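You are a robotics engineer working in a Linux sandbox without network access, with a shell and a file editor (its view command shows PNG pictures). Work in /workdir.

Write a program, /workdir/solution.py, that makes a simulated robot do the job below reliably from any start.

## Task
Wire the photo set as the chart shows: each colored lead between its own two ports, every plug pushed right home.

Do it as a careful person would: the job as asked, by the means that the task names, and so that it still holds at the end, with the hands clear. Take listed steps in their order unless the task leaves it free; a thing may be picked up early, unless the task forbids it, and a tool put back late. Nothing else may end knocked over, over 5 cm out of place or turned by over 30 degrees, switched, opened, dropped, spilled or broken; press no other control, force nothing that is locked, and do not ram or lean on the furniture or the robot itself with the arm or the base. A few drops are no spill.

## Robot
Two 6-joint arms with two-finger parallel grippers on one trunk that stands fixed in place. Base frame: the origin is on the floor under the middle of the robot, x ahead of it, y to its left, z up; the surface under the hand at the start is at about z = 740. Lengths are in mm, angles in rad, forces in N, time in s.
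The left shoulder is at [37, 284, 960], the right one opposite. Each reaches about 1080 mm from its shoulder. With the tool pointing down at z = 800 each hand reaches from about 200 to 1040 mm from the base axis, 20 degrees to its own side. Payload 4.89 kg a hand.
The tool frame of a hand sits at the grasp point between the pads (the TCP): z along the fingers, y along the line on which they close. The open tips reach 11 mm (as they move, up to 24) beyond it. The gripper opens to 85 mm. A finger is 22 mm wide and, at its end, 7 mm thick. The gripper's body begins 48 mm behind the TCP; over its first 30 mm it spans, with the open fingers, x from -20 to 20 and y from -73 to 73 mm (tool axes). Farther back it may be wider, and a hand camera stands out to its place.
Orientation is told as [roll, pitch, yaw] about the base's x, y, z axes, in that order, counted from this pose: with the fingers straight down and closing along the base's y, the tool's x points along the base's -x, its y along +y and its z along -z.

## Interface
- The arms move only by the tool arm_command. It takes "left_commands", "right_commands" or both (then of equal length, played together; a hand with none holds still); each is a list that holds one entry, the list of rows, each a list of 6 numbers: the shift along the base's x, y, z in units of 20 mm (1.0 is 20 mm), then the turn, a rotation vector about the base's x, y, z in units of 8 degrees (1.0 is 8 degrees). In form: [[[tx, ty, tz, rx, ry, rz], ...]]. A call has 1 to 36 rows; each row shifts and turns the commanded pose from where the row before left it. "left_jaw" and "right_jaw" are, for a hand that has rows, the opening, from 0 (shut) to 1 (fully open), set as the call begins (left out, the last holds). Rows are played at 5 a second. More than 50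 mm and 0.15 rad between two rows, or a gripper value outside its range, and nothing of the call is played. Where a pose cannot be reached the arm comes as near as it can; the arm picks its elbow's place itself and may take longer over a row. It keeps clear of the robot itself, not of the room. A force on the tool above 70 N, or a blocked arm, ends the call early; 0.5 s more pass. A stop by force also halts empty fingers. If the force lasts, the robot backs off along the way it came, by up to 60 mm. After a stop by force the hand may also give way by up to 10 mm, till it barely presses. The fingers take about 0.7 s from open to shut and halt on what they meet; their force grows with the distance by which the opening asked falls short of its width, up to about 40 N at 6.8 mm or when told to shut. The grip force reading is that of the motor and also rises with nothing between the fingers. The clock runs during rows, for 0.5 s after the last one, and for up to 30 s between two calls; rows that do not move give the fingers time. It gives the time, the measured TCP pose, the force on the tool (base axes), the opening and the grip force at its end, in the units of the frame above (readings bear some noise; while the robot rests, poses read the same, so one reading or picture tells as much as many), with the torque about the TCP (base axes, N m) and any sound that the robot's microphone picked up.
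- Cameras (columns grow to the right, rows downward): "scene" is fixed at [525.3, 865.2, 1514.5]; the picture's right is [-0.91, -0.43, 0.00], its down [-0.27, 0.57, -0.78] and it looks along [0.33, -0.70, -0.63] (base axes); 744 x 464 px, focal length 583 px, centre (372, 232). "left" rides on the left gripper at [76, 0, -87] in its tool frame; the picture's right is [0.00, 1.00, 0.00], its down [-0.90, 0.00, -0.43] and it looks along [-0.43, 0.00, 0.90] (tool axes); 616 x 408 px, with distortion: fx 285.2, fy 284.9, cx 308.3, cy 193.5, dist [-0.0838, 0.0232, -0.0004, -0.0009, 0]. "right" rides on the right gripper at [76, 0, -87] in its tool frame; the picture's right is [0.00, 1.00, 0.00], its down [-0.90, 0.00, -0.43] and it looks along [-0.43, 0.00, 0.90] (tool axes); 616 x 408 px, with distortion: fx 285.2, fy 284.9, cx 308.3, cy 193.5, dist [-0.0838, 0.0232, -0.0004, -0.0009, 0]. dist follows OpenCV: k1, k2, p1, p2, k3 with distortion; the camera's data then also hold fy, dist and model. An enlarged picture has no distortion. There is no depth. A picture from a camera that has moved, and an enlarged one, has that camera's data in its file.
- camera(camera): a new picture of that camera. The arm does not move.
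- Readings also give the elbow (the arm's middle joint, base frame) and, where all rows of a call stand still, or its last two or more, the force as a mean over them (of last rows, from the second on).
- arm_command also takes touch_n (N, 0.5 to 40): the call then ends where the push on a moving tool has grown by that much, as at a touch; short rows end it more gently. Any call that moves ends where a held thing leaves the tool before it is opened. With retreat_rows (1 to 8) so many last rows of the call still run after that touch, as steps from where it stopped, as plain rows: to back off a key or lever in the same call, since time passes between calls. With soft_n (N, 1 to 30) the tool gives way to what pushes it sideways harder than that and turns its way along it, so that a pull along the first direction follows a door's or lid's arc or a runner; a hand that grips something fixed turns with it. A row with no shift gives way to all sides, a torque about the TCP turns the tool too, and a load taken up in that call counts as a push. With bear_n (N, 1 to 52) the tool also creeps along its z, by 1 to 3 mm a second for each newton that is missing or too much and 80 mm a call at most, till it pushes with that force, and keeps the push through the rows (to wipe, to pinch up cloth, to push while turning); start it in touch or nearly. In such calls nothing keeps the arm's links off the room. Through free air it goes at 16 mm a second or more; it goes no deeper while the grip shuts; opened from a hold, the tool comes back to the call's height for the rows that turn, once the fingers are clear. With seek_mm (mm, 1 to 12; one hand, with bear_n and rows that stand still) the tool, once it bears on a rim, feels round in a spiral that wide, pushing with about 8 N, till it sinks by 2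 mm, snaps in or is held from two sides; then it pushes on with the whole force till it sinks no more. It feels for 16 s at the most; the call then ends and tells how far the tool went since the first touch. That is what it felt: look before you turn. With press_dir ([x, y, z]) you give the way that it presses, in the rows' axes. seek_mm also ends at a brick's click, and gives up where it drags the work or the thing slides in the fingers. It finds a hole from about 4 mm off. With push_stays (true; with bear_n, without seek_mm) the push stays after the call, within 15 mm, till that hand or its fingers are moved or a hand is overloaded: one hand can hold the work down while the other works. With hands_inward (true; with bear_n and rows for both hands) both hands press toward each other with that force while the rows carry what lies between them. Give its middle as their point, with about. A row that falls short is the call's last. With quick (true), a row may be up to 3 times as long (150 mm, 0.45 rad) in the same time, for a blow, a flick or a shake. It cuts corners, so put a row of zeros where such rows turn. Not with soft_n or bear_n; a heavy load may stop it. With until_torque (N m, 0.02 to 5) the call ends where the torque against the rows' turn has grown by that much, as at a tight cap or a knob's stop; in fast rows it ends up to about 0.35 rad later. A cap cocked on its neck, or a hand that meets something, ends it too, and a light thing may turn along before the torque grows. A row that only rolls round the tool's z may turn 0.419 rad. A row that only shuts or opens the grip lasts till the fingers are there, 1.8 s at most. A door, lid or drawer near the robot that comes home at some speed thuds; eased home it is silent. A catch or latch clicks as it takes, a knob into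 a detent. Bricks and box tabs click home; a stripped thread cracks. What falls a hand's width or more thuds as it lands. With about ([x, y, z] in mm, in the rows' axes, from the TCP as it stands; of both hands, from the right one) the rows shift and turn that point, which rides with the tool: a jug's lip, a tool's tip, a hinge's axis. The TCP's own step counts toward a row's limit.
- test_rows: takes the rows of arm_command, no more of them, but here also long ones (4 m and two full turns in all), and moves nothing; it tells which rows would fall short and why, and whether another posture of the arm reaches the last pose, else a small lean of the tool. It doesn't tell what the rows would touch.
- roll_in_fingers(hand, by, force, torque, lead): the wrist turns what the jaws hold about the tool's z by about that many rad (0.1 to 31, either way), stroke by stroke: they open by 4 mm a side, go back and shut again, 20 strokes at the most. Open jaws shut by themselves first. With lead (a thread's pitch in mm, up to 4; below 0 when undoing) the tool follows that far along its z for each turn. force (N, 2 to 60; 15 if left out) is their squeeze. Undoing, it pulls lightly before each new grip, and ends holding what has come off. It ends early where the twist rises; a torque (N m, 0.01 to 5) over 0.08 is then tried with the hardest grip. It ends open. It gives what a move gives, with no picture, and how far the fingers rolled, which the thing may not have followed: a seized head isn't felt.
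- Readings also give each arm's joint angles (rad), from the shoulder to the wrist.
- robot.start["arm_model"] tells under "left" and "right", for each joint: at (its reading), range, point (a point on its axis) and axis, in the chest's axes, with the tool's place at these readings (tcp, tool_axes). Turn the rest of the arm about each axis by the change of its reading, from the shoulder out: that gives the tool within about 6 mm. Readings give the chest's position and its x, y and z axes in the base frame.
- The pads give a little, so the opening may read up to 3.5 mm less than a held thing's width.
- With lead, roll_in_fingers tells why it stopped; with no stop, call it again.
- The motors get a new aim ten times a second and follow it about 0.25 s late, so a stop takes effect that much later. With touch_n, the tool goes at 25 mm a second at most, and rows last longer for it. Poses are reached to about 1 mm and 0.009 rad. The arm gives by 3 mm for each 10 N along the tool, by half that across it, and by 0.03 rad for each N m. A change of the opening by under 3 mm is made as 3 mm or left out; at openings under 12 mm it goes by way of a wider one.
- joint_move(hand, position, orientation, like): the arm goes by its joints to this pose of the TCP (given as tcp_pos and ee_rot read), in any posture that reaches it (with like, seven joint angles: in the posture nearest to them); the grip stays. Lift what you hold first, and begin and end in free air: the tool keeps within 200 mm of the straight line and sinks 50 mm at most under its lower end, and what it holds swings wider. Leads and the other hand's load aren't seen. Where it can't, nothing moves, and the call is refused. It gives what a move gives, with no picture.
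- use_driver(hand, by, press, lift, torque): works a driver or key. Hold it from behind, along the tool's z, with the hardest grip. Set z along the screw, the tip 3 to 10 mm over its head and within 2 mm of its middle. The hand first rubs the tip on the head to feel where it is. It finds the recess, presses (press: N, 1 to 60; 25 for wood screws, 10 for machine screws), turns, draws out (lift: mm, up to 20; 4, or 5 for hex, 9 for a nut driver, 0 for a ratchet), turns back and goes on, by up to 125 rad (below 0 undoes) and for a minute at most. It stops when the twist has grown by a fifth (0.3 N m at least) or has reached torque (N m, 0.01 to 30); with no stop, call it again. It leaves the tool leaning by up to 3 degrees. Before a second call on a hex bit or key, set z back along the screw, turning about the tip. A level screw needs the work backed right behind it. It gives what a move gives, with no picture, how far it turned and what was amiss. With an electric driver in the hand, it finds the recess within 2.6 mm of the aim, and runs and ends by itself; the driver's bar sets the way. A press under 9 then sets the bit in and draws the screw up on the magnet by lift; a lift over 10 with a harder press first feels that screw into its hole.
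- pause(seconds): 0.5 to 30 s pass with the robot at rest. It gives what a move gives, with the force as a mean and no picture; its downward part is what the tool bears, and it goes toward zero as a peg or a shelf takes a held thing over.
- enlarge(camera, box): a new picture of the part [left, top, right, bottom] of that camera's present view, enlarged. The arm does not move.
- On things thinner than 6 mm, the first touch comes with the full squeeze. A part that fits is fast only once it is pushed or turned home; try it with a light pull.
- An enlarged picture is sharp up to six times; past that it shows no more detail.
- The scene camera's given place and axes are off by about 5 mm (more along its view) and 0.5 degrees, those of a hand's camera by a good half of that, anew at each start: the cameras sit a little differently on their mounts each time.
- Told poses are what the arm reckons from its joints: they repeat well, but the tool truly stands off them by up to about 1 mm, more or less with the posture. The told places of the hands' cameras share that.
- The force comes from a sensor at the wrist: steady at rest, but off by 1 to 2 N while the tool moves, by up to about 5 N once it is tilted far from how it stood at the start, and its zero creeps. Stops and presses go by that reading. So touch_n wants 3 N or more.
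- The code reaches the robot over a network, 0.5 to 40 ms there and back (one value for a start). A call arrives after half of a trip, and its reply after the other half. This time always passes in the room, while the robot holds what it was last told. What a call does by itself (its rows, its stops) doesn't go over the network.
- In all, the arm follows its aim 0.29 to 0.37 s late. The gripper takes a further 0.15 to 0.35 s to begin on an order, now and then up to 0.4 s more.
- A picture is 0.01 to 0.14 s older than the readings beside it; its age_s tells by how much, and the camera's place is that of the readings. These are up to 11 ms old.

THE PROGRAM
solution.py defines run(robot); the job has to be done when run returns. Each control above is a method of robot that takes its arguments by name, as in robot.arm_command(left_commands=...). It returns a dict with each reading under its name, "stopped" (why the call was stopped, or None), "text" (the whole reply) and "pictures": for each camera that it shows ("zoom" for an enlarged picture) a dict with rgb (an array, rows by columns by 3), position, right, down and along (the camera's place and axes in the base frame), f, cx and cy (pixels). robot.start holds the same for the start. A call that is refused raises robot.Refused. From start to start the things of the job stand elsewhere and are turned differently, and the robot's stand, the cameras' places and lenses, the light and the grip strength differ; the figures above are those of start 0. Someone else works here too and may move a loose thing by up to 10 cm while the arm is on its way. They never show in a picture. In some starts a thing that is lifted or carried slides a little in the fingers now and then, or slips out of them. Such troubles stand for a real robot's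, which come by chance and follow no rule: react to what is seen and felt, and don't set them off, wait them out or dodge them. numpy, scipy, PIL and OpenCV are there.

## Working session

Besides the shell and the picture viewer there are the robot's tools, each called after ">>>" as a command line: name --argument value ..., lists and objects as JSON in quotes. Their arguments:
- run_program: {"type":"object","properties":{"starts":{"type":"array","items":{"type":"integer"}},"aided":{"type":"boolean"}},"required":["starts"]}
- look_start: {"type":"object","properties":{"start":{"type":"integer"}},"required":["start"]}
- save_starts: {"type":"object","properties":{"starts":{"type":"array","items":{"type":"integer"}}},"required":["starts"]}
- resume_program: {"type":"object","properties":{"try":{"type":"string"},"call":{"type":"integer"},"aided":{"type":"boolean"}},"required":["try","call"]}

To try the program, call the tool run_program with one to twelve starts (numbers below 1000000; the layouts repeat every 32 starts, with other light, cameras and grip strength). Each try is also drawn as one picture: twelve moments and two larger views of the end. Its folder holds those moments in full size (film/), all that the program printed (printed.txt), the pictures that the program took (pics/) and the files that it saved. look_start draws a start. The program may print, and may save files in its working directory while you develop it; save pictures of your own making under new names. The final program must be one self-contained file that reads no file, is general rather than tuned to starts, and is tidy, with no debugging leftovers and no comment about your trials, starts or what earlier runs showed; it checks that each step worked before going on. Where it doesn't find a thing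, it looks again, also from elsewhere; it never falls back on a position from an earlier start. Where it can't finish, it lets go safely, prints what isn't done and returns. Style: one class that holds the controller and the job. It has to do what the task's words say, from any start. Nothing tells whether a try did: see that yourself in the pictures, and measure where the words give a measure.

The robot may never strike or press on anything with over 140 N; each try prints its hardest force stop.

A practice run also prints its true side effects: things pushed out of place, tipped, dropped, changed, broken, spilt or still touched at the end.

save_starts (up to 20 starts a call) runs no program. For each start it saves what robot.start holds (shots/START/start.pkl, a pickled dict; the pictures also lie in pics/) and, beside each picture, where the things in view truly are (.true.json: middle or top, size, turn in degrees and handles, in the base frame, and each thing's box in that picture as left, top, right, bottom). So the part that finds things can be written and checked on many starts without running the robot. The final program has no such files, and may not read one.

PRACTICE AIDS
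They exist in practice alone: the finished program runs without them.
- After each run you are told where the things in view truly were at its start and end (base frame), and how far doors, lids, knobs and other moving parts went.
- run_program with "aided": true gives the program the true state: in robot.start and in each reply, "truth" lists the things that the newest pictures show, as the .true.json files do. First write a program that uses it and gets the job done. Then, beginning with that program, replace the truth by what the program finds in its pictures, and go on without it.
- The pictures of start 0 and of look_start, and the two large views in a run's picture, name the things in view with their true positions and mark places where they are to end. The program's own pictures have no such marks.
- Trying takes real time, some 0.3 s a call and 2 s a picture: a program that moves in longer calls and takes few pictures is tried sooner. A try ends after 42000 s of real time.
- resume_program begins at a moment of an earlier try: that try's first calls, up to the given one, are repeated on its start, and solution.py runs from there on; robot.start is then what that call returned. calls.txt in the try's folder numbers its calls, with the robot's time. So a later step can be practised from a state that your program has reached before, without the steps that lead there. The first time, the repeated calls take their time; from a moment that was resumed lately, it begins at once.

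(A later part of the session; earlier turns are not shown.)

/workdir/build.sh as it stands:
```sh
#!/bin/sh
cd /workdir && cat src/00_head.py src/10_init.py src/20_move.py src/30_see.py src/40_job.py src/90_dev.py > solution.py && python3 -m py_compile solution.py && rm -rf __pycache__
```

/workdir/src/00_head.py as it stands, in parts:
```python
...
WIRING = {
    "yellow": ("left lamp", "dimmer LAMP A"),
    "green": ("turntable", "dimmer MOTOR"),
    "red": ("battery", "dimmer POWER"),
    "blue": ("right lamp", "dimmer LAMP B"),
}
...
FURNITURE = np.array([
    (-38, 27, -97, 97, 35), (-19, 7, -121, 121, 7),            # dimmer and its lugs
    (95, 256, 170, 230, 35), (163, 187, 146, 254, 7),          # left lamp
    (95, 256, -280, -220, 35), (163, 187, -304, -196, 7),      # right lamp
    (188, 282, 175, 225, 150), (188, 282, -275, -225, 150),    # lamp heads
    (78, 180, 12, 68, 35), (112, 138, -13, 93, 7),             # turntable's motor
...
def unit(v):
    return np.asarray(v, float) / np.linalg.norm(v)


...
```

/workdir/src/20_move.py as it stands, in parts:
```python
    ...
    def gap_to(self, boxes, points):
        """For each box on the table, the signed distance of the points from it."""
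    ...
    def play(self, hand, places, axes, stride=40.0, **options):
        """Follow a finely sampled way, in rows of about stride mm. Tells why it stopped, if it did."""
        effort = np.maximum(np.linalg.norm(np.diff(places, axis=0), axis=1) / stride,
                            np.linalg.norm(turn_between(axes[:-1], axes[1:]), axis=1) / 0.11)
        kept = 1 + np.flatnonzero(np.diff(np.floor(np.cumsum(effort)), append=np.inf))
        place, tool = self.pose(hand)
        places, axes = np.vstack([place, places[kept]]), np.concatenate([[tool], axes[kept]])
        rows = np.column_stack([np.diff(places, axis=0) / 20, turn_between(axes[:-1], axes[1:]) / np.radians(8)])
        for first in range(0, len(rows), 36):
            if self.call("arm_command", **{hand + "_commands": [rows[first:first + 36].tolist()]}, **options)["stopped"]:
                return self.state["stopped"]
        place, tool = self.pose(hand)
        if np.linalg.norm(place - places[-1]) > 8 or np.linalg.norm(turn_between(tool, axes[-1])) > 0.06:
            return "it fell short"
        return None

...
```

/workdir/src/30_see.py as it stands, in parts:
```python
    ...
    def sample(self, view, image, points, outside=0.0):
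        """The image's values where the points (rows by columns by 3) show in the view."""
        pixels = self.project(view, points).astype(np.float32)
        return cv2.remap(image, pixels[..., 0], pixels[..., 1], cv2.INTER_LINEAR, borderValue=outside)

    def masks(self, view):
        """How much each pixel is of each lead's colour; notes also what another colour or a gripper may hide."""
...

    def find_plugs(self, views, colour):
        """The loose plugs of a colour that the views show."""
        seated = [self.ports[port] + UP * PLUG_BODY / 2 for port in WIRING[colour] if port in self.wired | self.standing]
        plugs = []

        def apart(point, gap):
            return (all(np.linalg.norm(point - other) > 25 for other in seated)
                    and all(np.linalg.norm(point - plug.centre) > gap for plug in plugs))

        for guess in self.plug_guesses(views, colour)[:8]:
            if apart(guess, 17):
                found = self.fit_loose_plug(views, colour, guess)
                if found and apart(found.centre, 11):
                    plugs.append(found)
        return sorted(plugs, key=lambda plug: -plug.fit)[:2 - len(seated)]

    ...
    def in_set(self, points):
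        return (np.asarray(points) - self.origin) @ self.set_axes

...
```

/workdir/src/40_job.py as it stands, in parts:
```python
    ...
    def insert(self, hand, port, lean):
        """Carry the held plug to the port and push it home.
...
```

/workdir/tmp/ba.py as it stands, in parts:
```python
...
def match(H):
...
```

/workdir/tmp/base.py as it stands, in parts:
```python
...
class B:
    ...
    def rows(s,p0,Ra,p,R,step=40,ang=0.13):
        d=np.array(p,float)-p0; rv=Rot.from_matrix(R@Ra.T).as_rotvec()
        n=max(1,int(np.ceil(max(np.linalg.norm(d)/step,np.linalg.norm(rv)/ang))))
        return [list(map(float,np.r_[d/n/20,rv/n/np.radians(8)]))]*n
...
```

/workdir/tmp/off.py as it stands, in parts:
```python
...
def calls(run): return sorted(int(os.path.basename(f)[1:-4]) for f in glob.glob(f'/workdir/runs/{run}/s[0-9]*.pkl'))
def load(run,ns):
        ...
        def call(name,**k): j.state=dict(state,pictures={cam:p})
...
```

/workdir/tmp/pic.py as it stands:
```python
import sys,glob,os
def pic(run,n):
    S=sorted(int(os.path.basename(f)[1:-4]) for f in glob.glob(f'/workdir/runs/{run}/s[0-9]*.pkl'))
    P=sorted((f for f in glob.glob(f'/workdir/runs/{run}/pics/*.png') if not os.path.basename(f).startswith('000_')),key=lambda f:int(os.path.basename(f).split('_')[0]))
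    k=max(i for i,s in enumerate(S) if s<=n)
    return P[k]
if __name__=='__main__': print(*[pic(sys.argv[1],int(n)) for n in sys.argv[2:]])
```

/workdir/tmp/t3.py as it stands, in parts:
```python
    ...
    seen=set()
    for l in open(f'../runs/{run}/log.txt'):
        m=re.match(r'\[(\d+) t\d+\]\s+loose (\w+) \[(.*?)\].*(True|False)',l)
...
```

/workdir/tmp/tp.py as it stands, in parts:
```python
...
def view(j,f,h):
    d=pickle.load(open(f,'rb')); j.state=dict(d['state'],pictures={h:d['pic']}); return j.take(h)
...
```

```bash
cd /workdir && cat src/40_job.py | head -260
```

```text
    # ------------------------------------------------------------------ looking around

    def look(self, hand, target, stances, count=3):
        """Pictures of the target from the first stances that the hand can get to."""
        self.park(OTHER[hand])
        views = []
        for distance, swing, tilt in stances:
            axes = turn(UP * np.radians(swing) * SIDE[hand]) @ turn((0, -np.radians(tilt), 0)) @ TOOL_DOWN
            sight = np.array([-np.sin(CAMERA_TILT - 0.25), 0, np.cos(CAMERA_TILT - 0.25)])
            goal = target - axes @ (CAMERA_AT + distance * sight), axes
            joints, exists = self.inverse(hand, goal[0][None], axes[None])
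            if len(views) < count and exists[0] and self.clearance(hand, joints, self.opening(hand))[0] > 40:
                try:
                    self.travel(hand, goal)
                except RuntimeError:
                    continue
                views.append(self.take(hand))
        return views

    def find_set(self):
        """Look over the table till both cameras have seen the ports from several sides."""
        sightings = []
        for ahead, aside in ((850, 30), (800, 170), (800, -110), (720, 30)):
            for hand in HANDS:
                target = np.array([ahead, aside, TABLE_Z + BOX_HEIGHT])
                sightings += [(view, self.match_ports(view)) for view in self.look(hand, target, PORT_STANCES)]
            sightings = [(view, found) for view, found in sightings if found]
            if all(sum(view.camera == hand for view, _ in sightings) >= 2 for hand in HANDS):
                if self.calibrate(sightings) < 0.6:
                    return
        raise RuntimeError("the ports were not found")

    def open_ports(self, colour):
        return [port for port in WIRING[colour] if port not in self.wired]

    @staticmethod
    def side_of(colour):
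        return np.sign(sum(PORTS[port][1] for port in WIRING[colour]))

    def find_lead(self, colour):
        """Look for the lead's loose plugs and the cords around, first on its own side of the set, then elsewhere."""
        self.loose = {each: [] for each in WIRING}
        self.cords = {each: np.zeros((0, 4)) for each in WIRING}
        standing = [plug for plug in self.standing.values() if plug.colour == colour]
        for x, y in ((-10, 180), (20, 0), (60, 340), (-110, 340), (-20, -190), (-20, -380)):
            y *= self.side_of(colour)
            hand = "left" if y + self.side_of(colour) > 0 else "right"
            target = self.origin + self.set_axes @ (x, y, 0)
            views = self.look(hand, target, PLUG_STANCES)
            for plug in sorted(self.find_plugs(views, colour), key=lambda plug: -plug.centre[0])[:1]:
                views += self.look(hand, plug.centre, CLOSE_STANCES)
            for each in WIRING:
                self.cords[each] = np.vstack([self.cords[each], self.find_cord(views, each)])
                if self.open_ports(each) and not self.loose[each]:
                    self.loose[each] = [plug for plug in self.find_plugs(views, each)
                                        if np.linalg.norm(plug.centre - target) < 260]
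            if self.loose[colour] or standing:
                return

    def check_ports(self):
        """See which ports hold a plug, and whether it is home. What seems amiss is looked at again, from nearer."""
        for colours in (("yellow", "green"), ("red", "blue")):
            hand = "left" if self.side_of(colours[0]) > 0 else "right"
            ports = {port: colour for colour in colours for port in WIRING[colour]}
            views = self.look(hand, np.mean([self.ports[port] for port in ports], axis=0) + 15 * UP, CHECK_STANCES)
            for port, colour in ports.items():
                plug = self.fit_standing_plug(views, colour, port)
                if port in self.wired and (plug is None or plug.proud > 2.5):
                    again = self.look(hand, self.ports[port] + 15 * UP, CHECK_STANCES[::-1], count=4)
                    plug = self.fit_standing_plug(again, colour, port)
                    if len(again) > 1 and (plug is None or plug.proud > 3.5):
                        del self.wired[port]
                self.note("check", port, port in self.wired, plug and plug.proud, plug and plug.fit)
                self.standing.pop(port, None)
                if plug is not None and port not in self.wired:
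                    self.standing[port] = plug

    # ------------------------------------------------------------------ choosing hand, hold and lean

    @staticmethod
    def in_hand(colour, size, slant, camera, shift=(0, 0, 0)):
        """A plug as it lies in the tool's frame when so held by its sides.

        Unshifted, the finger tips end just above the plug's underside and just behind its front.
        """
        sin, cos = np.sin(np.radians(slant)), np.cos(np.radians(slant))
        axes = np.array([(camera * sin, 0, camera * cos), (0, -camera, 0), (cos, 0, -sin)])
        tips = (FINGER_HEEL * [(1, 1, 1), (-1, 1, 1)]) @ axes
        tcp = np.array([PLUG_BODY / 2 - 3 - tips[:, 0].max(), 0, 1.5 - size[1] / 2 - tips[:, 2].min()]) + shift
        return SimpleNamespace(colour=colour, size=size, axes=axes, centre=-axes @ tcp)

    @staticmethod
    def tool_pose(held, centre, axes):
        """The tool's pose that puts the held plug at this centre, with these axes."""
        tool = axes @ held.axes.T
        return centre - tool @ held.centre, tool

    def seat_pose(self, held, port, lean):
        """The tool's pose with the held plug home in the port and the hand leaning toward that side."""
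        return self.tool_pose(held, self.ports[port] + UP * PLUG_BODY / 2, axes_along(-UP, self.set_axes @ heading(lean)))

    def pose_costs(self, hand, held, poses, rise, back, opening, ignore):
        """How awkward each working pose is, with its way up and back: infinite where it can't be."""
        places, axes = (np.array(part) for part in zip(*poses))
        gaps, strain, tangle = [], 0, 0
        for shift in (0, rise / 3 * UP, rise * UP, -back * axes[:, :, 2]):
            joints, exists = self.inverse(hand, places + shift, axes)
            gaps.append(np.where(exists, self.clearance(hand, joints, opening, ignore=ignore, working=True), -1))
            strain = np.maximum(strain, 4 * np.maximum(0.6 - joints[:, 2], 0) + 2 * np.maximum(np.abs(joints[:, 5]) - 2.7, 0))
            tangle = np.maximum(tangle, self.tangle(hand, joints, opening, held))
        gaps = np.min(gaps, axis=0)
        return np.where(gaps > 0.5, strain + tangle + np.maximum(10 - gaps, 0) / 4, np.inf)

    def seats(self, hand, held, port):
        """The ways to set the held plug in the port, as cost and lean.

        A flat plug has to match its slot, and the hand should lean away from the lead's wired end.
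        """
        leans = np.arange(48) * np.pi / 24
        if held.size[0] != held.size[1]:
            leans = leans[12::24] if held.size[0] > held.size[1] else leans[::24]
        poses = [self.seat_pose(held, port, lean) for lean in leans]
        costs = self.pose_costs(hand, held, poses, 40, 40, held.size[0] + 12, [port])
        joints = self.inverse(hand, *(np.array(part) for part in zip(*poses)))[0]
        costs[self.forward(hand, joints)[2][:, 3, 2] < self.origin[2] + WRIST_ROOM] = np.inf
        for other in set(WIRING[held.colour]) & set(self.wired):
            toward = unit(np.subtract(PORTS[other], PORTS[port]))
            costs += [2.5 * max(0, 0.3 + heading(lean)[:2] @ toward) for lean in leans]
        return [(cost + self.failures[port, hand, round(lean * 2)], lean)
                for cost, lean in zip(costs, leans) if np.isfinite(cost)]

    def grasps(self, plug, holds, shifts):
        """The ways that either hand can take the plug: by any faces if it is upright, else with the fingers level."""
        if abs(plug.axes[2, 0]) > 0.8:
            faces = [(plug.size[::1 - 2 * (quarter % 2)], turn((quarter * np.pi / 2, 0, 0))) for quarter in range(4)]
        else:
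            faces = [(plug.size, plug.axes.T @ axes_along(plug.axes[:, 0], UP))]
        for size, spin in faces:
            kinds = [(slant, camera, cost + np.linalg.norm(shift) / 6, self.in_hand(plug.colour, size, slant, camera, shift))
                     for slant, camera, cost in holds for shift in shifts]
            poses = [self.tool_pose(held, plug.centre, plug.axes @ spin) for *_, held in kinds]
            for hand in HANDS:
                for play, extra in ((18, 0), (11, 0.8), (7, 2)):
                    opening = size[0] + play
                    costs = self.pose_costs(hand, kinds[0][3], poses, 60, 60 if plug.port else 0, opening, [plug, plug.port])
                    for (slant, camera, cost, held), pose, awkward in zip(kinds, poses, costs):
                        key = plug.colour, hand, slant, camera
                        cost += extra + awkward + self.failures[key] + 0.5 * (SIDE[hand] != self.side_of(plug.colour))
                        if np.isfinite(cost):
                            yield SimpleNamespace(hand=hand, plug=plug, spin=spin, held=held, pose=pose, key=key,
                                                  opening=opening, cost=cost)

    def plan(self, plug, port):
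        """The least awkward way to take the plug to the port, as grasp and lean, or None."""
        options, seats = [], {}
        for grasp in self.grasps(plug, HOLDS, [(0, 0, 0)]):
            key = grasp.key, grasp.held.size
            if key not in seats:
                seats[key] = self.seats(grasp.hand, grasp.held, port)
            ahead = (plug.axes @ grasp.spin)[:, 2 if plug.port else 0]
            for cost, lean in seats[key]:
                twist = np.arccos(self.set_axes @ heading(lean) @ ahead * 0.999)
                options.append((cost + grasp.cost + 0.4 * twist, grasp, lean))
        tried = set()
        for cost, grasp, lean in sorted(options, key=lambda option: option[0]):
            key = grasp.key, grasp.held.size, round(lean)
            if key not in tried and len(tried) < 12:
                tried.add(key)
                self.park(OTHER[grasp.hand])
                seat = self.seat_pose(grasp.held, port, lean)
                lifted, over = (grasp.pose[0] + 60 * UP, grasp.pose[1]), (seat[0] + 40 * UP, seat[1])
                if self.route(grasp.hand, lifted, over, grasp.held.size[0], grasp.held):
                    self.note("plan", port, grasp.key, "open", grasp.opening, "lean", np.degrees(lean), "cost", cost, grasp.cost)
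                    return grasp, lean
        return None

    # ------------------------------------------------------------------ one plug

    def look_closely(self, hand, plug):
        """The plug's centre and axes as the hand's camera shows them from just above."""
        patches = self.patches([self.take(hand)], plug.colour, plug.centre, 36)
        if not patches:
            raise RuntimeError("the plug is no longer there")
        centre, axes, spread = plug.centre, plug.axes, (2, 2, 1, 0.05, 0.05, 0.1)
        if plug.port:
            spread = (3, 0.4, 0.4, 0.05, 0.02, 0.02)
        elif plug.flat:
            centre, axes = np.r_[centre[:2], self.origin[2] + plug.size[1] / 2], axes_along(axes[:, 0] * (1, 1, 0), UP)
            spread = (4, 4, 0.05, 0.005, 0.005, 0.15)
        seen = self.fit_plug(patches, plug.size, centre, axes, spread)
        self.note("close", seen.centre, seen.centre - plug.centre, turn_between(plug.axes, seen.axes), "fit", seen.fit, plug.flat)
        if seen.fit < 0.5 or np.linalg.norm(seen.centre - plug.centre) > 10:
            raise RuntimeError("the plug has moved")
        return seen

    def pick(self, grasp):
        """Take the plug, or the bit of cord, and lift it."""
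        hand, plug, (place, tool) = grasp.hand, grasp.plug, grasp.pose
        is_plug = plug.size[0] > CORD_THICKNESS
        away = -tool[:, 2] if plug.port else UP
        self.misses += 1
        self.park(OTHER[hand])
        self.travel(hand, (place + 60 * away, tool), grasp.opening)
        if is_plug:
            seen = self.look_closely(hand, plug)
            place, tool = self.tool_pose(grasp.held, seen.centre, seen.axes @ grasp.spin)
        if self.slide(hand, place + 20 * away, tool, touch_n=8) or self.slide(hand, place, stride=3, touch_n=5):
            self.note("touch", self.pose(hand)[0] - place)
            if np.linalg.norm(self.pose(hand)[0] - place) > 4:
                raise RuntimeError("something is in the fingers' way")
            self.slide(hand, self.pose(hand)[0] + away)
        short = (self.pose(hand)[0] - place) @ tool * (1, 0, 1)
        self.set_jaws(hand, 0)
        self.loose[plug.colour] = [each for each in self.loose[plug.colour] if each is not plug]
        self.note("grip", self.opening(hand), self.state[hand + "_gripper_force"], short)
        width = self.opening(hand)
        if is_plug and not PLUG_THICKNESS - 2 < width < 24:
            raise RuntimeError("the fingers did not close on the plug")
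        self.held[hand] = SimpleNamespace(**{**vars(grasp.held), "centre": grasp.held.centre - short})
        if plug.port:
            del self.standing[plug.port]
            if all(self.slide(hand, place + 30 * UP, stride=3, touch_n=pull) for pull in (35, 15)):
                self.let_go(hand, 40)
                raise RuntimeError(f"the plug does not come out of {plug.port}")
        if self.slide(hand, place + 60 * UP, touch_n=12):
            self.slide(hand, place + 15 * UP, touch_n=35)
            raise RuntimeError("the lead is caught")
        self.check_hold(hand)
        if plug.size[0] != plug.size[1] and abs(self.opening(hand) - grasp.held.size[0]) > 2:
            raise RuntimeError("the flat plug lies askew in the fingers")
        self.misses = 0

    def check_hold(self, hand):
        if self.opening(hand) < min(self.held[hand].size) - 4.5:
            self.held[hand] = None
            raise RuntimeError("the plug slipped out of the fingers")

    def nudge(self, hand, step, rows=1):
        """Shift (mm) and turn (rad) the hand's aim, and let it settle. Gives the reply and the force."""
        row = step / np.repeat([20, np.radians(8)], 3) / rows
        reply = self.call("arm_command", **{hand + "_commands": [[row.tolist()] * rows + [[0.0] * 6] * 2]})
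        return reply, np.array(reply[hand + "_contact_force"])

    def press(self, hand, seat, unloaded, limit, entered):
        """Press the held plug straight down, step by step, till it snaps in, goes no farther or the limit is reached.

        The arm gives and the wrist bends under the load, so each step also takes out the sideways
        force and the tilt. Tells whether the plug snapped, and how far it sank under the load.
        """
        start, tool = self.pose(hand)
        sent, step, snapped_at, touched_at, sunk = np.zeros(6), np.zeros(6), None, None, 0.0
        curve = []
        for _ in range(20):
            step[2] = -2.5 if sunk and force[2] > limit - 8 else -4
            sent += step
            reply, force = self.nudge(hand, step)
            (place, axes), force = self.pose(hand), force - unloaded
            curve.append("%.1f:%.0f" % (place[2] - seat[2], force[2]))
            if snapped_at is None and "snap" in reply.get("heard", ""):
```

```bash
cd /workdir && cat src/40_job.py | tail -n +261; cat src/90_dev.py
```

```text
                snapped_at = force[2]
                curve.append("snap")
            if touched_at is None and force[2] > 1.5:
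                touched_at = place[2]
            sunk = 0.0 if touched_at is None else touched_at - place[2]
            if snapped_at is None:
                done = (force[2] > 20 and sunk < 0.8 and not entered) or place[2] < seat[2] - 7
            else:
                done = force[2] > max(snapped_at + 8, 20)
            if done or force[2] > limit or reply["stopped"] or np.linalg.norm((place - start)[:2]) > 6:
                break
            step = np.r_[np.clip(0.3 * force[:2], -2, 2), 0, 0.9 * turn_between(axes, tool)]
        self.note("press", (place - seat)[:2], *curve)
        if not reply["stopped"]:
            self.nudge(hand, np.r_[place - start, turn_between(tool, axes)] - sent, rows=3)
        return snapped_at is not None, sunk

    def feel_for_hole(self, hand, tool):
        """From the rim, feel round till the pin sinks in, and set the tool's axes right again. Tells whether it sank."""
        held, before = self.held[hand], self.pose(hand)[0]
        reply = self.hold_still(hand, 3, bear_n=8, seek_mm=5, press_dir=[0, 0, -1])
        place, axes = self.pose(hand)
        self.note("seek", place - before, np.degrees(turn_between(tool, axes)), reply.get("heard"), reply["stopped"], reply["text"][-400:])
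        if not reply["stopped"] or place[2] > before[2] - 1.5:
            return False
        pin = held.centre + (PLUG_BODY / 2 + PLUG_PIN) * held.axes[:, 0]
        return not self.slide(hand, place + (axes - tool) @ pin + UP, tool)

    def insert(self, hand, port, lean):
        """Carry the held plug to the port and push it home.

        If it stands on the rim, the hand feels for the hole; if it jams part way in,
        the fingers open for a moment so that it can right itself.
        """
        held = self.held[hand]
        seat, tool = self.seat_pose(held, port, lean)
        self.travel(hand, (seat + 40 * UP, tool))
        self.check_hold(hand)
        self.probe("hover", hand)
        unloaded = self.nudge(hand, np.zeros(6))[1]
        if self.slide(hand, seat + (PLUG_PIN + 3) * UP, touch_n=5) and self.pose(hand)[0][2] > seat[2] + PLUG_PIN + 10:
            raise RuntimeError(f"something lies over {port}")
        entered = False
        for limit in (32, 36, 42):
            snapped, sunk = self.press(hand, seat, unloaded, limit, entered)
            if snapped:
                self.wired[port] = held.colour
                return self.let_go(hand, 40)
            if not entered and sunk < 2:
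                self.probe("rim", hand)
                if not self.feel_for_hole(hand, tool):
                    break
            elif self.pose(hand)[0][2] < seat[2] - 2:
                break
            elif entered or sunk > 4:
                self.note("regrip")
                self.set_jaws(hand, self.opening(hand) + 5)
                self.set_jaws(hand, 0)
            entered = True
        self.probe("failed", hand)
        raise RuntimeError(f"the plug did not go into {port}")

    def let_go(self, hand, back):
        """Open the fingers, draw them back off the plug and rise."""
        self.set_jaws(hand, self.opening(hand) + 12)
        self.held[hand] = None
        place, tool = self.pose(hand)
        self.slide(hand, place - back * tool[:, 2] + (40 - back) * UP, touch_n=8)
        self.withdraw(hand)

    def lay_down(self, hand, afresh=False):
        """Lay the held plug flat on the nearest free spot from which it is easy to take.

        The first plug of a lead stays behind its fellow, as crossed ends would curl the cord.
        Afresh, the whole lead is first hung from the plug and then lowered in an open loop.
        """
        held, (place, tool) = self.held[hand], self.pose(hand)
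        side, easy = self.side_of(held.colour), self.in_hand(held.colour, held.size, *HOLDS[0][:2])
        others = [plug.centre for plugs in self.loose.values() for plug in plugs]
        fellows = [plug.centre for plug in self.loose[held.colour]] if len(self.open_ports(held.colour)) == 2 else []
        if afresh:
            place, fellows = self.origin + self.set_axes @ (30, 240 * side, 0), []
        costs, poses, next_poses = [], [], []
        for x in range(-105, 50, 30):
            for y in range(120, 370, 40):
                centre = self.origin + self.set_axes @ (x, y * side, held.size[1] / 2 + 1)
                cost = sum(max(0, 65 - np.linalg.norm(centre - other)) / 10 for other in others)
                cost += sum(3 * (centre[0] < fellow[0] + 20) for fellow in fellows)
                cost += np.linalg.norm((centre - place)[:2]) / (30 if afresh else 120)
                for angle in np.arange(18) * np.pi / 9:
                    poses.append(self.tool_pose(held, centre, axes_along(heading(angle), UP)))
                    next_poses.append(self.tool_pose(easy, centre, axes_along(heading(angle), UP)))
                    costs.append(cost + 0.8 * np.linalg.norm(turn_between(tool, poses[-1][1])) + 0.5 * side * np.sin(angle))
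        costs = costs + self.pose_costs(hand, held, poses, 60, 0, held.size[0] + 12, ())
        costs += np.minimum(self.pose_costs(hand, easy, next_poses, 60, 0, held.size[0] + 30, ()), 4)
        stops = [(-90, 0, HANGING_HEIGHT), (-90, 20, HANGING_HEIGHT - 110), (-45, 170, 200)] * afresh + [(0, 0, 60)]
        for number in np.argsort(costs)[:15]:
            place, tool = poses[number]
            way = [self.pose(hand)] + [(place + self.set_axes @ (x, y * side, z), tool) for x, y, z in stops]
            if np.isfinite(costs[number]) and all(self.route(hand, start, goal, held.size[0], held, afresh)
                                                  for start, goal in zip(way, way[1:])):
                self.note("lay down", self.in_set(place), costs[number], afresh)
                for goal in way[1:]:
                    self.travel(hand, goal, direct=afresh)
                return self.set_down(hand)
        raise RuntimeError("no place to lay the plug down")

    def set_down(self, hand):
        """Lower what the hand holds till it touches, and let go."""
        held, (place, tool) = self.held[hand], self.pose(hand)
        drop = (place + tool @ held.centre)[2] - self.origin[2] - held.size[1] / 2 - 1
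        if drop < 15 or not self.slide(hand, place - (drop - 15) * UP, touch_n=5):
            self.slide(hand, place - drop * UP, stride=3, touch_n=5)
        self.let_go(hand, 0)

    def steep_grasps(self, plugs):
        shifts = [(along, 0, up) for along in (0, -8, 7) for up in (0, 4)]
        return [grasp for plug in plugs for grasp in self.grasps(plug, STEEP_HOLDS, shifts)]

    def cord_grasps(self, colour, plugs):
        """The ways to take the cord near one of these plugs or, without any, far from the lead's wired end."""
        anchors = [self.ports[port] + UP * PLUG_BODY for port in WIRING[colour] if port in self.wired]
        for handle in self.cord_handles(colour):
            off = min((abs(np.linalg.norm(handle.centre - plug.centre) - 55) for plug in plugs), default=60)
            low = handle.centre[2] < self.origin[2] + BOX_HEIGHT + 10
            if low and off < 90 and all(np.linalg.norm(handle.centre - anchor) > 70 for anchor in anchors):
                for grasp in self.grasps(handle, CORD_HOLDS, [(0, 0, -0.5 if handle.flat else -5)]):
                    grasp.cost += 3.5 + off / 30
                    yield grasp

    def shift_lead(self, colour, plugs):
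        """Bring a plug that is awkward to take, or can't be seen, into the open.

        It is taken by its body, or else by its cord, or else drawn out by the lead's other plug.
        """
        grasps = self.steep_grasps(plugs)
        for grasp in grasps:
            grasp.cost += 3 * max(self.misses - 1, 0) + 5 * (grasp.plug.fit < 0.8 and self.misses > 0)
        if plugs and min((grasp.cost for grasp in grasps), default=np.inf) > 4.5:
            grasps += self.cord_grasps(colour, plugs)
        afresh = not grasps or self.misses > 2
        if afresh:
            self.misses = 0
            self.unwire(*WIRING[colour])
            ends = [plug for plug in self.loose[colour] + list(self.standing.values())
                    if plug.colour == colour and all(plug is not stuck for stuck in plugs)]
            grasps = self.steep_grasps(ends) or grasps or list(self.cord_grasps(colour, plugs))
        if not grasps:
            raise RuntimeError(f"the {colour} lead can't be reached")
        grasp = min(grasps, key=lambda grasp: grasp.cost)
        self.note("shift", grasp.key, grasp.plug.size, self.in_set(grasp.plug.centre), grasp.opening, grasp.cost, afresh)
        self.failures[grasp.key] += 1
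        self.pick(grasp)
        self.lay_down(grasp.hand, afresh)

    def unwire(self, *ports):
        """Count the plugs in these ports as merely standing there, to be taken again."""
        if [self.wired.pop(port) for port in ports if port in self.wired]:
            self.check_ports()

    def free_hand(self, hand):
        """After a step that failed: get the hand empty and off the table."""
        if self.held[hand] is not None:
            self.probe("lost", hand)
            if self.pose(hand)[0][2] < self.origin[2] + BOX_HEIGHT + 45:
                self.slide(hand, self.pose(hand)[0] + 40 * UP, touch_n=30)
            if self.attempt(self.check_hold, hand):
                self.attempt(self.lay_down, hand)
        if self.held[hand] is not None:
            self.set_down(hand)
        elif self.pose(hand)[0][2] < self.origin[2] + CRUISE_HEIGHT:
            if self.opening(hand) < 24:
                self.set_jaws(hand, self.opening(hand) + 10)
            self.slide(hand, self.pose(hand)[0] + 30 * UP, touch_n=8)
            self.withdraw(hand)

    # ------------------------------------------------------------------ the job

    def regrip_needed(self, plug, port):
        """Whether no hand can bring the flat plug into the port, holding it as it can be taken off the table."""
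        return plug.size[0] > plug.size[1] and not any(
            self.seats(hand, self.in_hand(plug.colour, plug.size, slant, camera), port)
            for hand in HANDS for slant, camera, _ in HOLDS)

    def wire_plug(self, colour):
        """One step toward the lead's next open port: as a rule, a plug taken there and pushed home.

        A flat plug that needs another hold for its far port goes by way of the lead's near port.
        """
        self.find_lead(colour)
        self.probe("found", colour)
        port, (far, near) = self.open_ports(colour)[0], WIRING[colour]
        plugs = ([plug for plug in self.standing.values() if plug.colour == colour]
                 or sorted(self.loose[colour], key=lambda plug: -plug.centre[0]))[:1]
        if not plugs:
            return self.shift_lead(colour, plugs)
        by_way = port == far and not plugs[0].port and self.regrip_needed(plugs[0], far)
        if by_way:
            port = near
        if port not in self.wired:
            plan = self.plan(plugs[0], port)
            if plan is None or (not plugs[0].port and (self.misses or plan[0].cost > 2.7 + 3 * self.failures["shift", port])):
                self.failures["shift", port] += 1
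                return self.shift_lead(colour, plugs)
            grasp, lean = plan
            choices = [grasp.key, (port, grasp.hand, round(lean * 2))]
            self.failures.update(choices)
            self.pick(grasp)
            self.insert(grasp.hand, port, lean)
            self.failures.subtract(choices)
        if by_way:
            self.unwire(near)

    def attempt(self, step, *arguments):
        """Whether the step worked; if not, tells why."""
        try:
            step(*arguments)
        except RuntimeError as trouble:
            self.note("TROUBLE", step.__name__, *arguments, str(trouble)[:80])
            return False
        return True

    def wire_lead(self, colour):
        self.misses = 0
        for _ in range(9):
            if self.open_ports(colour) and not self.attempt(self.wire_plug, colour):
                for hand in HANDS:
                    self.attempt(self.free_hand, hand)
                self.attempt(self.check_ports)

    def run(self):
        self.find_set()
        self.note("origin", self.origin)
        for _ in range(2):
            for colour in WIRING:
                self.wire_lead(colour)
            if self.attempt(self.check_ports) and len(self.wired) == len(PORTS):
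                break
        for hand in HANDS:
            self.attempt(self.park, hand)
        print("open:", [port for port in PORTS if port not in self.wired])


import pickle, time, traceback
np.set_printoptions(precision=2, suppress=True, linewidth=200)


class Dev(Wirer):
    def __init__(self, robot):
        self.log = open("log.txt", "w")
        self.n = 0
        self.tags = Counter()
        super().__init__(robot)

    def call(self, name, **arguments):
        self.n += 1
        reply = super().call(name, **arguments)
        if reply.get("heard", "snap") != "snap" or (reply.get("stopped") and "seek_mm" not in arguments):
            self.note("  call", arguments.get("touch_n"), reply.get("heard"), (reply["stopped"] or "")[:90])
        if name in ("camera", "enlarge"):
            pickle.dump(({k: v for k, v in self.state.items() if k != "pictures"},
                         {c: {k: v for k, v in p.items() if k != "rgb"} for c, p in reply["pictures"].items()},
                         self.mount, self.origin, self.set_axes, self.ports, dict(self.wired), self.held, self.standing, self.loose, self.cords, self.failures),
                        open(f"s{self.n:03d}.pkl", "wb"))
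        return reply

    def note(self, *words):
        self.tags[words[0] if words[0] != "TROUBLE" else " ".join(words[2:])[:50]] += 1
        print(f"[{self.n} t{self.state['time']:.0f}]", *[round(float(w), 2) if isinstance(w, (float, np.floating)) else w for w in words], file=self.log, flush=True)

    def probe(self, tag, hand):
        if tag == "found":
            for colour, plugs in self.loose.items():
                for p in plugs if colour == hand else ():
                    self.note("  loose", colour, self.in_set(p.centre).round(), "dir", round(np.degrees(np.arctan2(p.axes[1, 0], p.axes[0, 0]))),
                              "tilt", np.degrees(np.arcsin(p.axes[2, :2])).round(), p.size, "fit", p.fit, p.flat, getattr(p, "free", ""))
                    for t in self.state.get("truth", []):
                        d = t["centre"] - p.centre - 4.75 * p.axes[:, 0]
                        if t["name"] == colour + " plug" and np.linalg.norm(d) < 15:
                            self.note("  truth err", -d, "tilt", 90 - t["tilt"])
            return
        held = self.held[hand]
        if "truth" in self.robot.start and held is not None:
            place, tool = self.pose(hand)
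            middle = place + tool @ (held.centre + 4.75 * held.axes[:, 0])
            if tag == "pressed": return
            self.take(hand)
            for t in self.state["truth"]:
                if t["name"] == held.colour + " plug" and np.linalg.norm(t["centre"] - middle) < 40:
                    self.note("  truth", tag, "off(plug axes)", (t["centre"] - middle) @ tool @ held.axes, "tilt", t["tilt"], "yaw", t["yaw"])


def run(robot):
    job = Dev(robot)
    began = time.process_time()
    try:
        job.run()
    except Exception:
        traceback.print_exc(file=job.log)
        print(traceback.format_exc()[-300:])
    print({k: v for k, v in job.tags.items() if k.strip().split()[0] not in ("origin", "loose", "plan", "close", "grip", "press", "truth", "check", "lay")})
    job.note("end cpu", time.process_time() - began)
```

```bash
cd /workdir && cat tmp/off.py; ls runs | tail -15; grep -n -i "trouble\|call\|loose red\|plan" runs/021_start107/log.txt | cut -c1-200 | head -40; echo; grep -n -B3 -A3 "TROUBLE" runs/021_start100/log.txt | cut -c1-220 | head -40
```

```text
import sys,pickle,glob,os,cv2,numpy as np,time
sys.path.insert(0,'/workdir'); sys.path.insert(0,'/workdir/tmp'); sys.dont_write_bytecode=True
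from solution import *
from pic import pic
def calls(run): return sorted(int(os.path.basename(f)[1:-4]) for f in glob.glob(f'/workdir/runs/{run}/s[0-9]*.pkl'))
def load(run,ns):
    start=pickle.load(open(f"/workdir/shots/{int(run.split('start')[1])%32}/start.pkl",'rb'))
    j=Wirer(SimpleNamespace(start=start,Refused=KeyError)); j.note=print; j.probe=lambda *a:None
    views=[]
    for n in ns:
        rec=pickle.load(open(f'/workdir/runs/{run}/s{n:03d}.pkl','rb'))
        state,pics,j.mount,j.origin,j.set_axes,j.ports,j.wired,j.held=rec[:8]
        (cam,p),=pics.items(); p=dict(p,rgb=cv2.imread(pic(run,n))[...,::-1].copy())
        def call(name,**k): j.state=dict(state,pictures={cam:p})
        j.call=call
        views.append(j.take(cam))
    return j,views
019_start30
019_start6
020_start30
021_start100
021_start101
021_start103
021_start104
021_start105
021_start106
021_start107
021_start108
021_start109
021_start112
021_start114
021_start96
6:[27 t51] plan left lamp ('yellow', 'left', 45, 1) open 24.0 lean 240.0 cost 3.68 3.37
15:[51 t127] plan left lamp ('yellow', 'left', 38, 1) open 31.0 lean 240.0 cost 0.24 0.0
22:[85 t205] plan dimmer LAMP A ('yellow', 'left', 38, 1) open 31.0 lean 225.0 cost 0.07 0.0
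31:[117 t285] plan turntable ('green', 'left', 38, 1) open 31.0 lean 210.0 cost 0.58 0.0
38:[150 t369] plan dimmer MOTOR ('green', 'left', 38, 1) open 31.0 lean 187.5 cost 0.07 0.05
43:[184 t455]   loose red [ -70. -148.    7.] dir 115 tilt [ 2. -2.] (18.0, 13.0) fit 0.93 True [ 0.4   2.23 -2.09  1.81  6.  ]
45:[184 t455]   loose red [-119. -171.    6.] dir 114 tilt [ 2. -2.] (18.0, 13.0) fit 0.79 True [-0.31  2.26 -1.91  1.74  6.  ]
47:[184 t455] plan battery ('red', 'right', 38, 1) open 36.0 lean 270.0 cost 2.42 0.0
60:[223 t553]   loose red [170. -77.  37.] dir -147 tilt [-63.   5.] (18.0, 13.0) fit 0.89 False 
61:[223 t553] plan dimmer POWER ('red', 'right', 38, 1) open 36.0 lean 270.0 cost 2.75 0.0
62:[225 t573] TROUBLE wire_plug red the plug is no longer there
71:[253 t627]   loose red [-104. -158.    7.] dir -174 tilt [0. 1.] (18.0, 13.0) fit 0.88 True [0.74 0.4  4.26 1.08 6.  ]
73:[253 t627] plan dimmer POWER ('red', 'right', 45, 1) open 36.0 lean 270.0 cost 4.11 0.3
78:[277 t694]   loose red [171. -77.  38.] dir -146 tilt [-51.   8.] (18.0, 13.0) fit 0.88 False 
79:[277 t694] plan dimmer POWER ('red', 'right', 52, 1) open 36.0 lean 270.0 cost 4.46 0.76
81:[279 t712] TROUBLE wire_plug red the plug has moved
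90:[307 t771]   loose red [-107. -159.    7.] dir -172 tilt [0. 2.] (18.0, 13.0) fit 0.86 True [0.49 0.23 4.02 0.83 6.  ]
92:[307 t771] plan dimmer POWER ('red', 'right', 45, 1) open 36.0 lean 270.0 cost 5.1 0.3
97:[316 t804]   call 5 None stopped in row 5 (right hand): the force on the tool changed by as much as was asked; the 
98:[331 t837]   loose red [174. -75.  38.] dir -148 tilt [-72. -11.] (18.0, 13.0) fit 0.87 False 
100:[333 t858] TROUBLE wire_plug red the plug is no longer there
109:[361 t913]   loose red [-107. -159.    7.] dir -175 tilt [0. 2.] (18.0, 13.0) fit 0.87 True [0.6  0.47 6.1  1.52 6.  ]
111:[361 t913] plan dimmer POWER ('red', 'right', 38, 1) open 36.0 lean 90.0 cost 5.02 1.27
116:[385 t980]   loose red [-106. -158.    7.] dir -173 tilt [0. 2.] (18.0, 13.0) fit 0.88 True [0.53 0.24 4.04 1.05 6.  ]
118:[385 t980] plan dimmer POWER ('red', 'right', 45, 1) open 36.0 lean 270.0 cost 5.1 0.3
136:[429 t1081] plan right lamp ('blue', 'right', 60, 1) open 31.0 lean 240.0 cost 2.27 1.31
143:[461 t1154] plan dimmer LAMP B ('blue', 'right', 45, 1) open 31.0 lean 172.5 cost 0.62 0.3

17-[53 t147] close [836.62 249.29 747.48] [-5.66 -6.95  0.76] [0.08 0.06 0.07] fit 0.74 False
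18-[55 t152]   call 5 None stopped in row 7 (left hand): the force on the tool changed by as much as was asked; the c
19-[55 t152] touch [ 0.43 -0.36  7.02]
20:[55 t152] TROUBLE wire_plug yellow something is in the fingers' way
21-[63 t169] check left lamp False None None
22-[63 t169] check dimmer LAMP A False None None
23-[63 t169] check turntable False None None
--
52-[132 t386] close [821.8  263.99 746.72] [ 0.4  -0.98 -0.84] [-0.01 -0.03 -0.  ] fit 0.98 True
53-[135 t393] grip 13.2 30.9 [ 0.6  -0.   -0.76]
54-[137 t403]   call 10 None stopped in row 17 (left hand): the force on the tool changed by as much as was asked; the 
55:[138 t411] TROUBLE wire_plug yellow the left hand did not arrive: stopped in row 17 (left hand): the force on the to
56-[139 t411]   truth lost off(plug axes) [-0.75 -0.01 -0.12] tilt 90 yaw -24.0
57-[139 t411] lay down [ 47.44 253.7   26.88] -0.21 False
58-[151 t442] check left lamp False None None
--
71-[173 t496] close [822.13 267.95 750.24] [ 1.33 -0.76  1.37] [0.03 0.01 0.05] fit 0.98 False
72-[176 t502] grip 18.5 30.8 [ 0.09 -0.    0.28]
73-[178 t512]   call 10 None stopped in row 17 (left hand): the force on the tool changed by as much as was asked; the 
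74:[179 t520] TROUBLE wire_plug yellow the left hand did not arrive: stopped in row 17 (left hand): the force on the to
75-[180 t520]   truth lost off(plug axes) [-0.54  0.38 -0.99] tilt 90 yaw -2.0
76-[180 t520] lay down [ 47.19 252.3   27.11] -0.24 False
77-[183 t530]   call 5 None stopped in row 5 (left hand): the force on the tool changed by as much as was asked; the c
--
98-[248 t684] close [759.57 312.96 748.1 ] [-0.24 -0.78  0.28] [-0.01 -0.06  0.01] fit 0.97 False
99-[251 t691] grip 12.9 30.8 [ 0.53 -0.   -0.76]
100-[253 t706]   call 10 None stopped in row 16 (left hand): the force on the tool changed by as much as was asked; the 
101:[254 t718] TROUBLE wire_plug yellow the left hand did not arrive: stopped in row 16 (left hand): the force on the to
102-[255 t718]   truth lost off(plug axes) [2.64 0.38 1.58] tilt 97 yaw -41.0
103-[255 t718] lay down [ -9.24 329.95  29.11] -0.03 False
104-[267 t750] check left lamp True 0.07 0.9
--
115-[289 t802] close [767.23 350.28 748.34] [ 0.17 -0.82  0.53] [ 0.01 -0.02  0.  ] fit 0.97 False
116-[292 t809] grip 12.9 31.5 [-0.06  0.    0.58]
117-[294 t826]   call 10 None stopped in row 16 (left hand): the force on the tool changed by as much as was asked; the 
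118:[295 t839] TROUBLE wire_plug yellow the left hand did not arrive: stopped in row 16 (left hand): the force on the to
119-[296 t839]   truth lost off(plug axes) [-0.53  0.21  1.98] tilt 94 yaw 77.0
120-[296 t839] lay down [ 21.65 331.48  25.54] -0.07 False
121-[308 t870] check left lamp True 0.34 0.9
--
```

```bash
cd /workdir && cp -r src tmp/src_v3 && python3 - <<'EOF'
import re
def sub(path, old, new):
    s=open(path).read()
    assert s.count(old)==1, (path, old, s.count(old))
    open(path,'w').write(s.replace(old,new))
sub('src/20_move.py','''        """Follow a finely sampled way, in rows of about stride mm. Tells why it stopped, if it did."""
''','''        """Follow a finely sampled way, in rows of about stride mm. Tells why it stopped, if it did.

        The force reading drifts as the tool tilts, so a way that is felt goes in short calls.
        """
''')
sub('src/20_move.py','''        for first in range(0, len(rows), 36):
            if self.call("arm_command", **{hand + "_commands": [rows[first:first + 36].tolist()]}, **options)["stopped"]:
                return self.state["stopped"]
''','''        for part in np.array_split(rows, 1 + len(rows) // (11 if "touch_n" in options else 36)):
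            if self.call("arm_command", **{hand + "_commands": [part.tolist()]}, **options)["stopped"]:
                return self.state["stopped"]
''')
sub('src/30_see.py','''    def find_plugs(self, views, colour):
''','''    def refutes(self, view, plug):
        """Whether the view has a free sight of the plug's place and yet shows none of its colour there."""
        points = (plug.centre + np.outer(np.arange(-8, 9, 4), plug.axes[:, 0]))[None]
        sight = plug.centre + np.outer(np.arange(20, 300, 5), unit(view.at - plug.centre))
        return (self.sample(view, self.masks(view)[plug.colour], points).max() < 0.2
                and self.sample(view, view.foreign[plug.colour] + view.hidden, points, outside=1.0).max() < 0.25
                and self.gap_to(FURNITURE, sight).min() > 3)

    def find_plugs(self, views, colour):
''')
sub('src/30_see.py','''                if found and apart(found.centre, 11):
''','''                if found and apart(found.centre, 11) and not any(self.refutes(view, found) for view in views):
''')
sub('src/40_job.py','''(x, y * side, held.size[1] / 2 + 1)''','''(x, y * side, max(held.size[1] / 2 + 1, 8))''')
sub('src/40_job.py','''        for _ in range(9):
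            if self.open_ports''','''        for _ in range(10):
            if self.open_ports''')
sub('src/40_job.py','''        for _ in range(2):
            for colour in WIRING:''','''        for _ in range(3):
            for colour in WIRING:''')
EOF
./build.sh && python3 -c "
import sys; sys.path.insert(0,'tmp')
from off import *
print(calls('021_start107'))
"
```

```text
[3, 5, 7, 10, 12, 14, 17, 19, 21, 23, 25, 27, 29, 41, 43, 45, 47, 49, 51, 53, 59, 75, 77, 79, 81, 83, 85, 87, 93, 107, 109, 111, 113, 115, 117, 119, 125, 140, 142, 144, 146, 148, 150, 152, 158, 174, 176, 178, 180, 182, 184, 186, 192, 200, 213, 215, 217, 219, 221, 223, 225, 230, 232, 234, 237, 239, 241, 243, 245, 247, 249, 251, 253, 255, 267, 269, 271, 273, 275, 277, 279, 284, 286, 288, 291, 293, 295, 297, 299, 301, 303, 305, 307, 309, 321, 323, 325, 327, 329, 331, 333, 338, 340, 342, 345, 347, 349, 351, 353, 355, 357, 359, 361, 363, 375, 377, 379, 381, 383, 385, 387, 393, 401, 419, 421, 423, 425, 427, 429, 431, 437, 451, 453, 455, 457, 459, 461, 463, 469, 485, 487, 489, 492, 494, 496]
```

```bash
cd /workdir && cat > tmp/t1.py <<'EOF'
import sys; sys.path.insert(0,'tmp')
from off import *
for ns in ([213,215,217,219,221,223],[213,215,217],[267,269,271,273,275,277],[321,323,325,327,329,331],[243,245,247,249,251,253],[174,176,178,180,182,184]):
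    j,v=load('021_start107',ns)
    print(ns,[(j.in_set(p.centre).round(),round(p.fit,2)) for p in j.find_plugs(v,'red')])
EOF
python3 tmp/t1.py
```

```text
[213, 215, 217, 219, 221, 223] [(array([219., -39.,  11.]), np.float64(0.89))]
[213, 215, 217] [(array([-103., -158.,    7.]), np.float64(0.89))]
[267, 269, 271, 273, 275, 277] [(array([-107., -159.,    7.]), np.float64(0.87))]
[321, 323, 325, 327, 329, 331] [(array([-107., -159.,    7.]), np.float64(0.86))]
[243, 245, 247, 249, 251, 253] [(array([-104., -158.,    7.]), np.float64(0.88))]
[174, 176, 178, 180, 182, 184] [(array([ -70., -148.,    7.]), np.float64(0.93)), (array([-119., -171.,    6.]), np.float64(0.79))]
```

```bash
cd /workdir && python3 - <<'EOF'
def sub(path, old, new):
    s=open(path).read()
    assert s.count(old)==1, (path, old, s.count(old))
    open(path,'w').write(s.replace(old,new))
s=open('src/30_see.py').read()
a=s.index('    def refutes('); b=s.index('    def find_plugs(')
s=s[:a]+'''    def confirmed(self, views, plug, seated):
        """Whether two views show the plug apart from the seated ones, and none with a free sight of it fails to."""
        points = (plug.centre + np.outer(np.arange(-8, 9, 4), plug.axes[:, 0]))[None]
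        witnesses = 0
        for view in views:
            sight = unit(view.at - plug.centre)
            if self.sample(view, self.masks(view)[plug.colour], points).max() > 0.2:
                witnesses += all(np.linalg.norm(np.cross(other - plug.centre, sight)) > 12 for other in seated)
            elif (self.sample(view, view.foreign[plug.colour] + view.hidden, points, outside=1.0).max() < 0.25
                  and self.gap_to(FURNITURE, plug.centre + np.outer(np.arange(20, 300, 5), sight)).min() > 3):
                return False
        return witnesses > 1

'''+s[b:]
open('src/30_see.py','w').write(s)
sub('src/30_see.py','not any(self.refutes(view, found) for view in views)','self.confirmed(views, found, seated)')
EOF
./build.sh && python3 tmp/t1.py
cat > tmp/t2.py <<'EOF'
# every look-group of recent runs: does confirmed() reject true plugs?
import sys,re; sys.path.insert(0,'tmp')
from off import *
from multiprocessing import Pool
def work(run):
    out=[]
    cs=calls(run)
    for line in open(f'runs/{run}/log.txt'):
        m=re.match(r'\[(\d+) t\d+\]   loose (\w+)',line)
        if not m: continue
        n=int(m[1]); col=m[2]
        if (n,col) in [o[:2] for o in out]: continue
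        k=cs.index(n) if n in cs else None
        if k is None: continue
        ns=[c for c in cs[max(0,k-5):k+1] if c>=n-14]
        j,v=load(run,ns)
        rej=[]
        orig=j.confirmed
        def conf(views,plug,seated):
            r=orig(views,plug,seated)
            if not r:
                tr=[np.linalg.norm(t['centre']-plug.centre-4.75*plug.axes[:,0]) for t in j.state.get('truth',[]) if t['name']==col+' plug']
                rej.append((j.in_set(plug.centre).round().tolist(),round(float(plug.fit),2),round(float(min(tr,default=-1)))))
            return r
        j.confirmed=conf
        p=j.find_plugs(v,col)
        out.append((n,col,len(v),len(p),rej))
    return run,out
runs=[r for r in sorted(os.listdir('runs')) if r.startswith('021')]
with Pool(4) as P:
    for run,out in P.imap(work,runs):
        print(run,len(out),[o for o in out if o[4] or not o[3]],flush=True)
EOF
nproc; time python3 tmp/t2.py
```

```text
[213, 215, 217, 219, 221, 223] [(array([-103., -158.,    7.]), np.float64(0.89))]
[213, 215, 217] [(array([-103., -158.,    7.]), np.float64(0.89))]
[267, 269, 271, 273, 275, 277] [(array([-107., -159.,    7.]), np.float64(0.87))]
[321, 323, 325, 327, 329, 331] [(array([-107., -159.,    7.]), np.float64(0.86))]
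[243, 245, 247, 249, 251, 253] [(array([-104., -158.,    7.]), np.float64(0.88))]
[174, 176, 178, 180, 182, 184] [(array([ -70., -148.,    7.]), np.float64(0.93)), (array([-119., -171.,    6.]), np.float64(0.79))]
2
021_start100 20 []
021_start101 9 []
021_start103 8 [(192, 'red', 6, 1, [([213.0, -49.0, 15.0], 0.86, 116), ([216.0, -45.0, 11.0], 0.85, 121)])]
021_start104 9 []
021_start105 8 []
021_start106 12 [(194, 'red', 6, 1, [([226.0, -37.0, 6.0], 0.83, 136)])]
021_start107 15 [(223, 'red', 6, 1, [([219.0, -39.0, 11.0], 0.89, 128), ([170.0, -77.0, 37.0], 0.89, 60)]), (253, 'red', 6, 1, [([221.0, -41.0, 6.0], 0.86, 128)]), (277, 'red', 6, 1, [([206.0, -49.0, 12.0], 0.85, 110), ([171.0, -77.0, 38.0], 0.88, 59)]), (307, 'red', 6, 1, [([216.0, -45.0, 6.0], 0.85, 123)]), (331, 'red', 6, 1, [([213.0, -44.0, 8.0], 0.84, 119), ([174.0, -75.0, 38.0], 0.87, 64), ([197.0, -57.0, 23.0], 0.84, 97)]), (361, 'red', 6, 1, [([207.0, -49.0, 12.0], 0.85, 111)]), (385, 'red', 6, 1, [([204.0, -51.0, 15.0], 0.87, 106)])]
021_start108 16 [(248, 'red', 6, 1, [([153.0, -84.0, 42.0], 0.85, 39)])]
021_start109 12 [(347, 'red', 6, 1, [([199.0, -65.0, 16.0], 0.89, 93)])]
021_start112 9 []
021_start114 9 [(192, 'red', 6, 1, [([223.0, -40.0, 6.0], 0.85, 127), ([172.0, -79.0, 36.0], 0.87, 58)])]
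021_start96 9 [(190, 'red', 6, 1, [([214.0, -47.0, 7.0], 0.86, 119)])]
real	4m20.714s
user	8m20.600s
sys	0m0.821s
```

```bash
cd /workdir && python3 - <<'EOF'
import re,ast
src=''.join(open(f'src/{n}').read() for n in ('00_head.py','10_init.py','20_move.py','30_see.py','40_job.py'))
t=ast.parse(src)
names=[n.name for n in ast.walk(t) if isinstance(n,ast.FunctionDef)]
for n in t.body:
    if isinstance(n,ast.Assign):
        for x in ast.walk(n.targets[0]):
            if isinstance(x,ast.Name): names.append(x.id)
for n in names:
    c=len(re.findall(r'\b'+n+r'\b',src))
    if c<3: print(n,c,end='; ')
print()
print([ (i+1,len(l)) for i,l in enumerate(src.split('\n')) if len(l)>120])
EOF
python3 -m pyflakes --version; python3 -m pycodestyle --version
```

```text
__init__ 1; read_arm 2; finger_tip 2; gripper_balls 2; take_enlarged 1; wide_view 2; gripper_blocks 2; find_holes 2; match_ports 2; calibrate 2; fit_loose_plug 2; plug_guesses 2; confirmed 2; find_cord 2; cord_handles 2; on_table 2; find_set 2; find_lead 2; look_closely 2; feel_for_hole 2; free_hand 2; regrip_needed 2; wire_plug 2; wire_lead 2; COLOURS 2; PLUG_SLEEVE 2; CORD_REACH 2; SHADED_UNDERSIDE 2; FREE_HEIGHT 2; WRIST_ROOM 2; STEEP_HOLDS 2; CORD_HOLDS 2; PORT_STANCES 2; PLUG_STANCES 2; CLOSE_STANCES 2; 
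[(240, 124), (264, 122), (315, 129), (367, 128), (490, 126), (668, 122), (680, 133), (748, 121), (913, 122), (922, 126), (952, 125), (958, 125), (986, 129), (1004, 130), (1091, 121), (1095, 139), (1165, 124), (1223, 121), (1274, 126)]
python3.13: No module named pyflakes
python3.13: No module named pycodestyle
```

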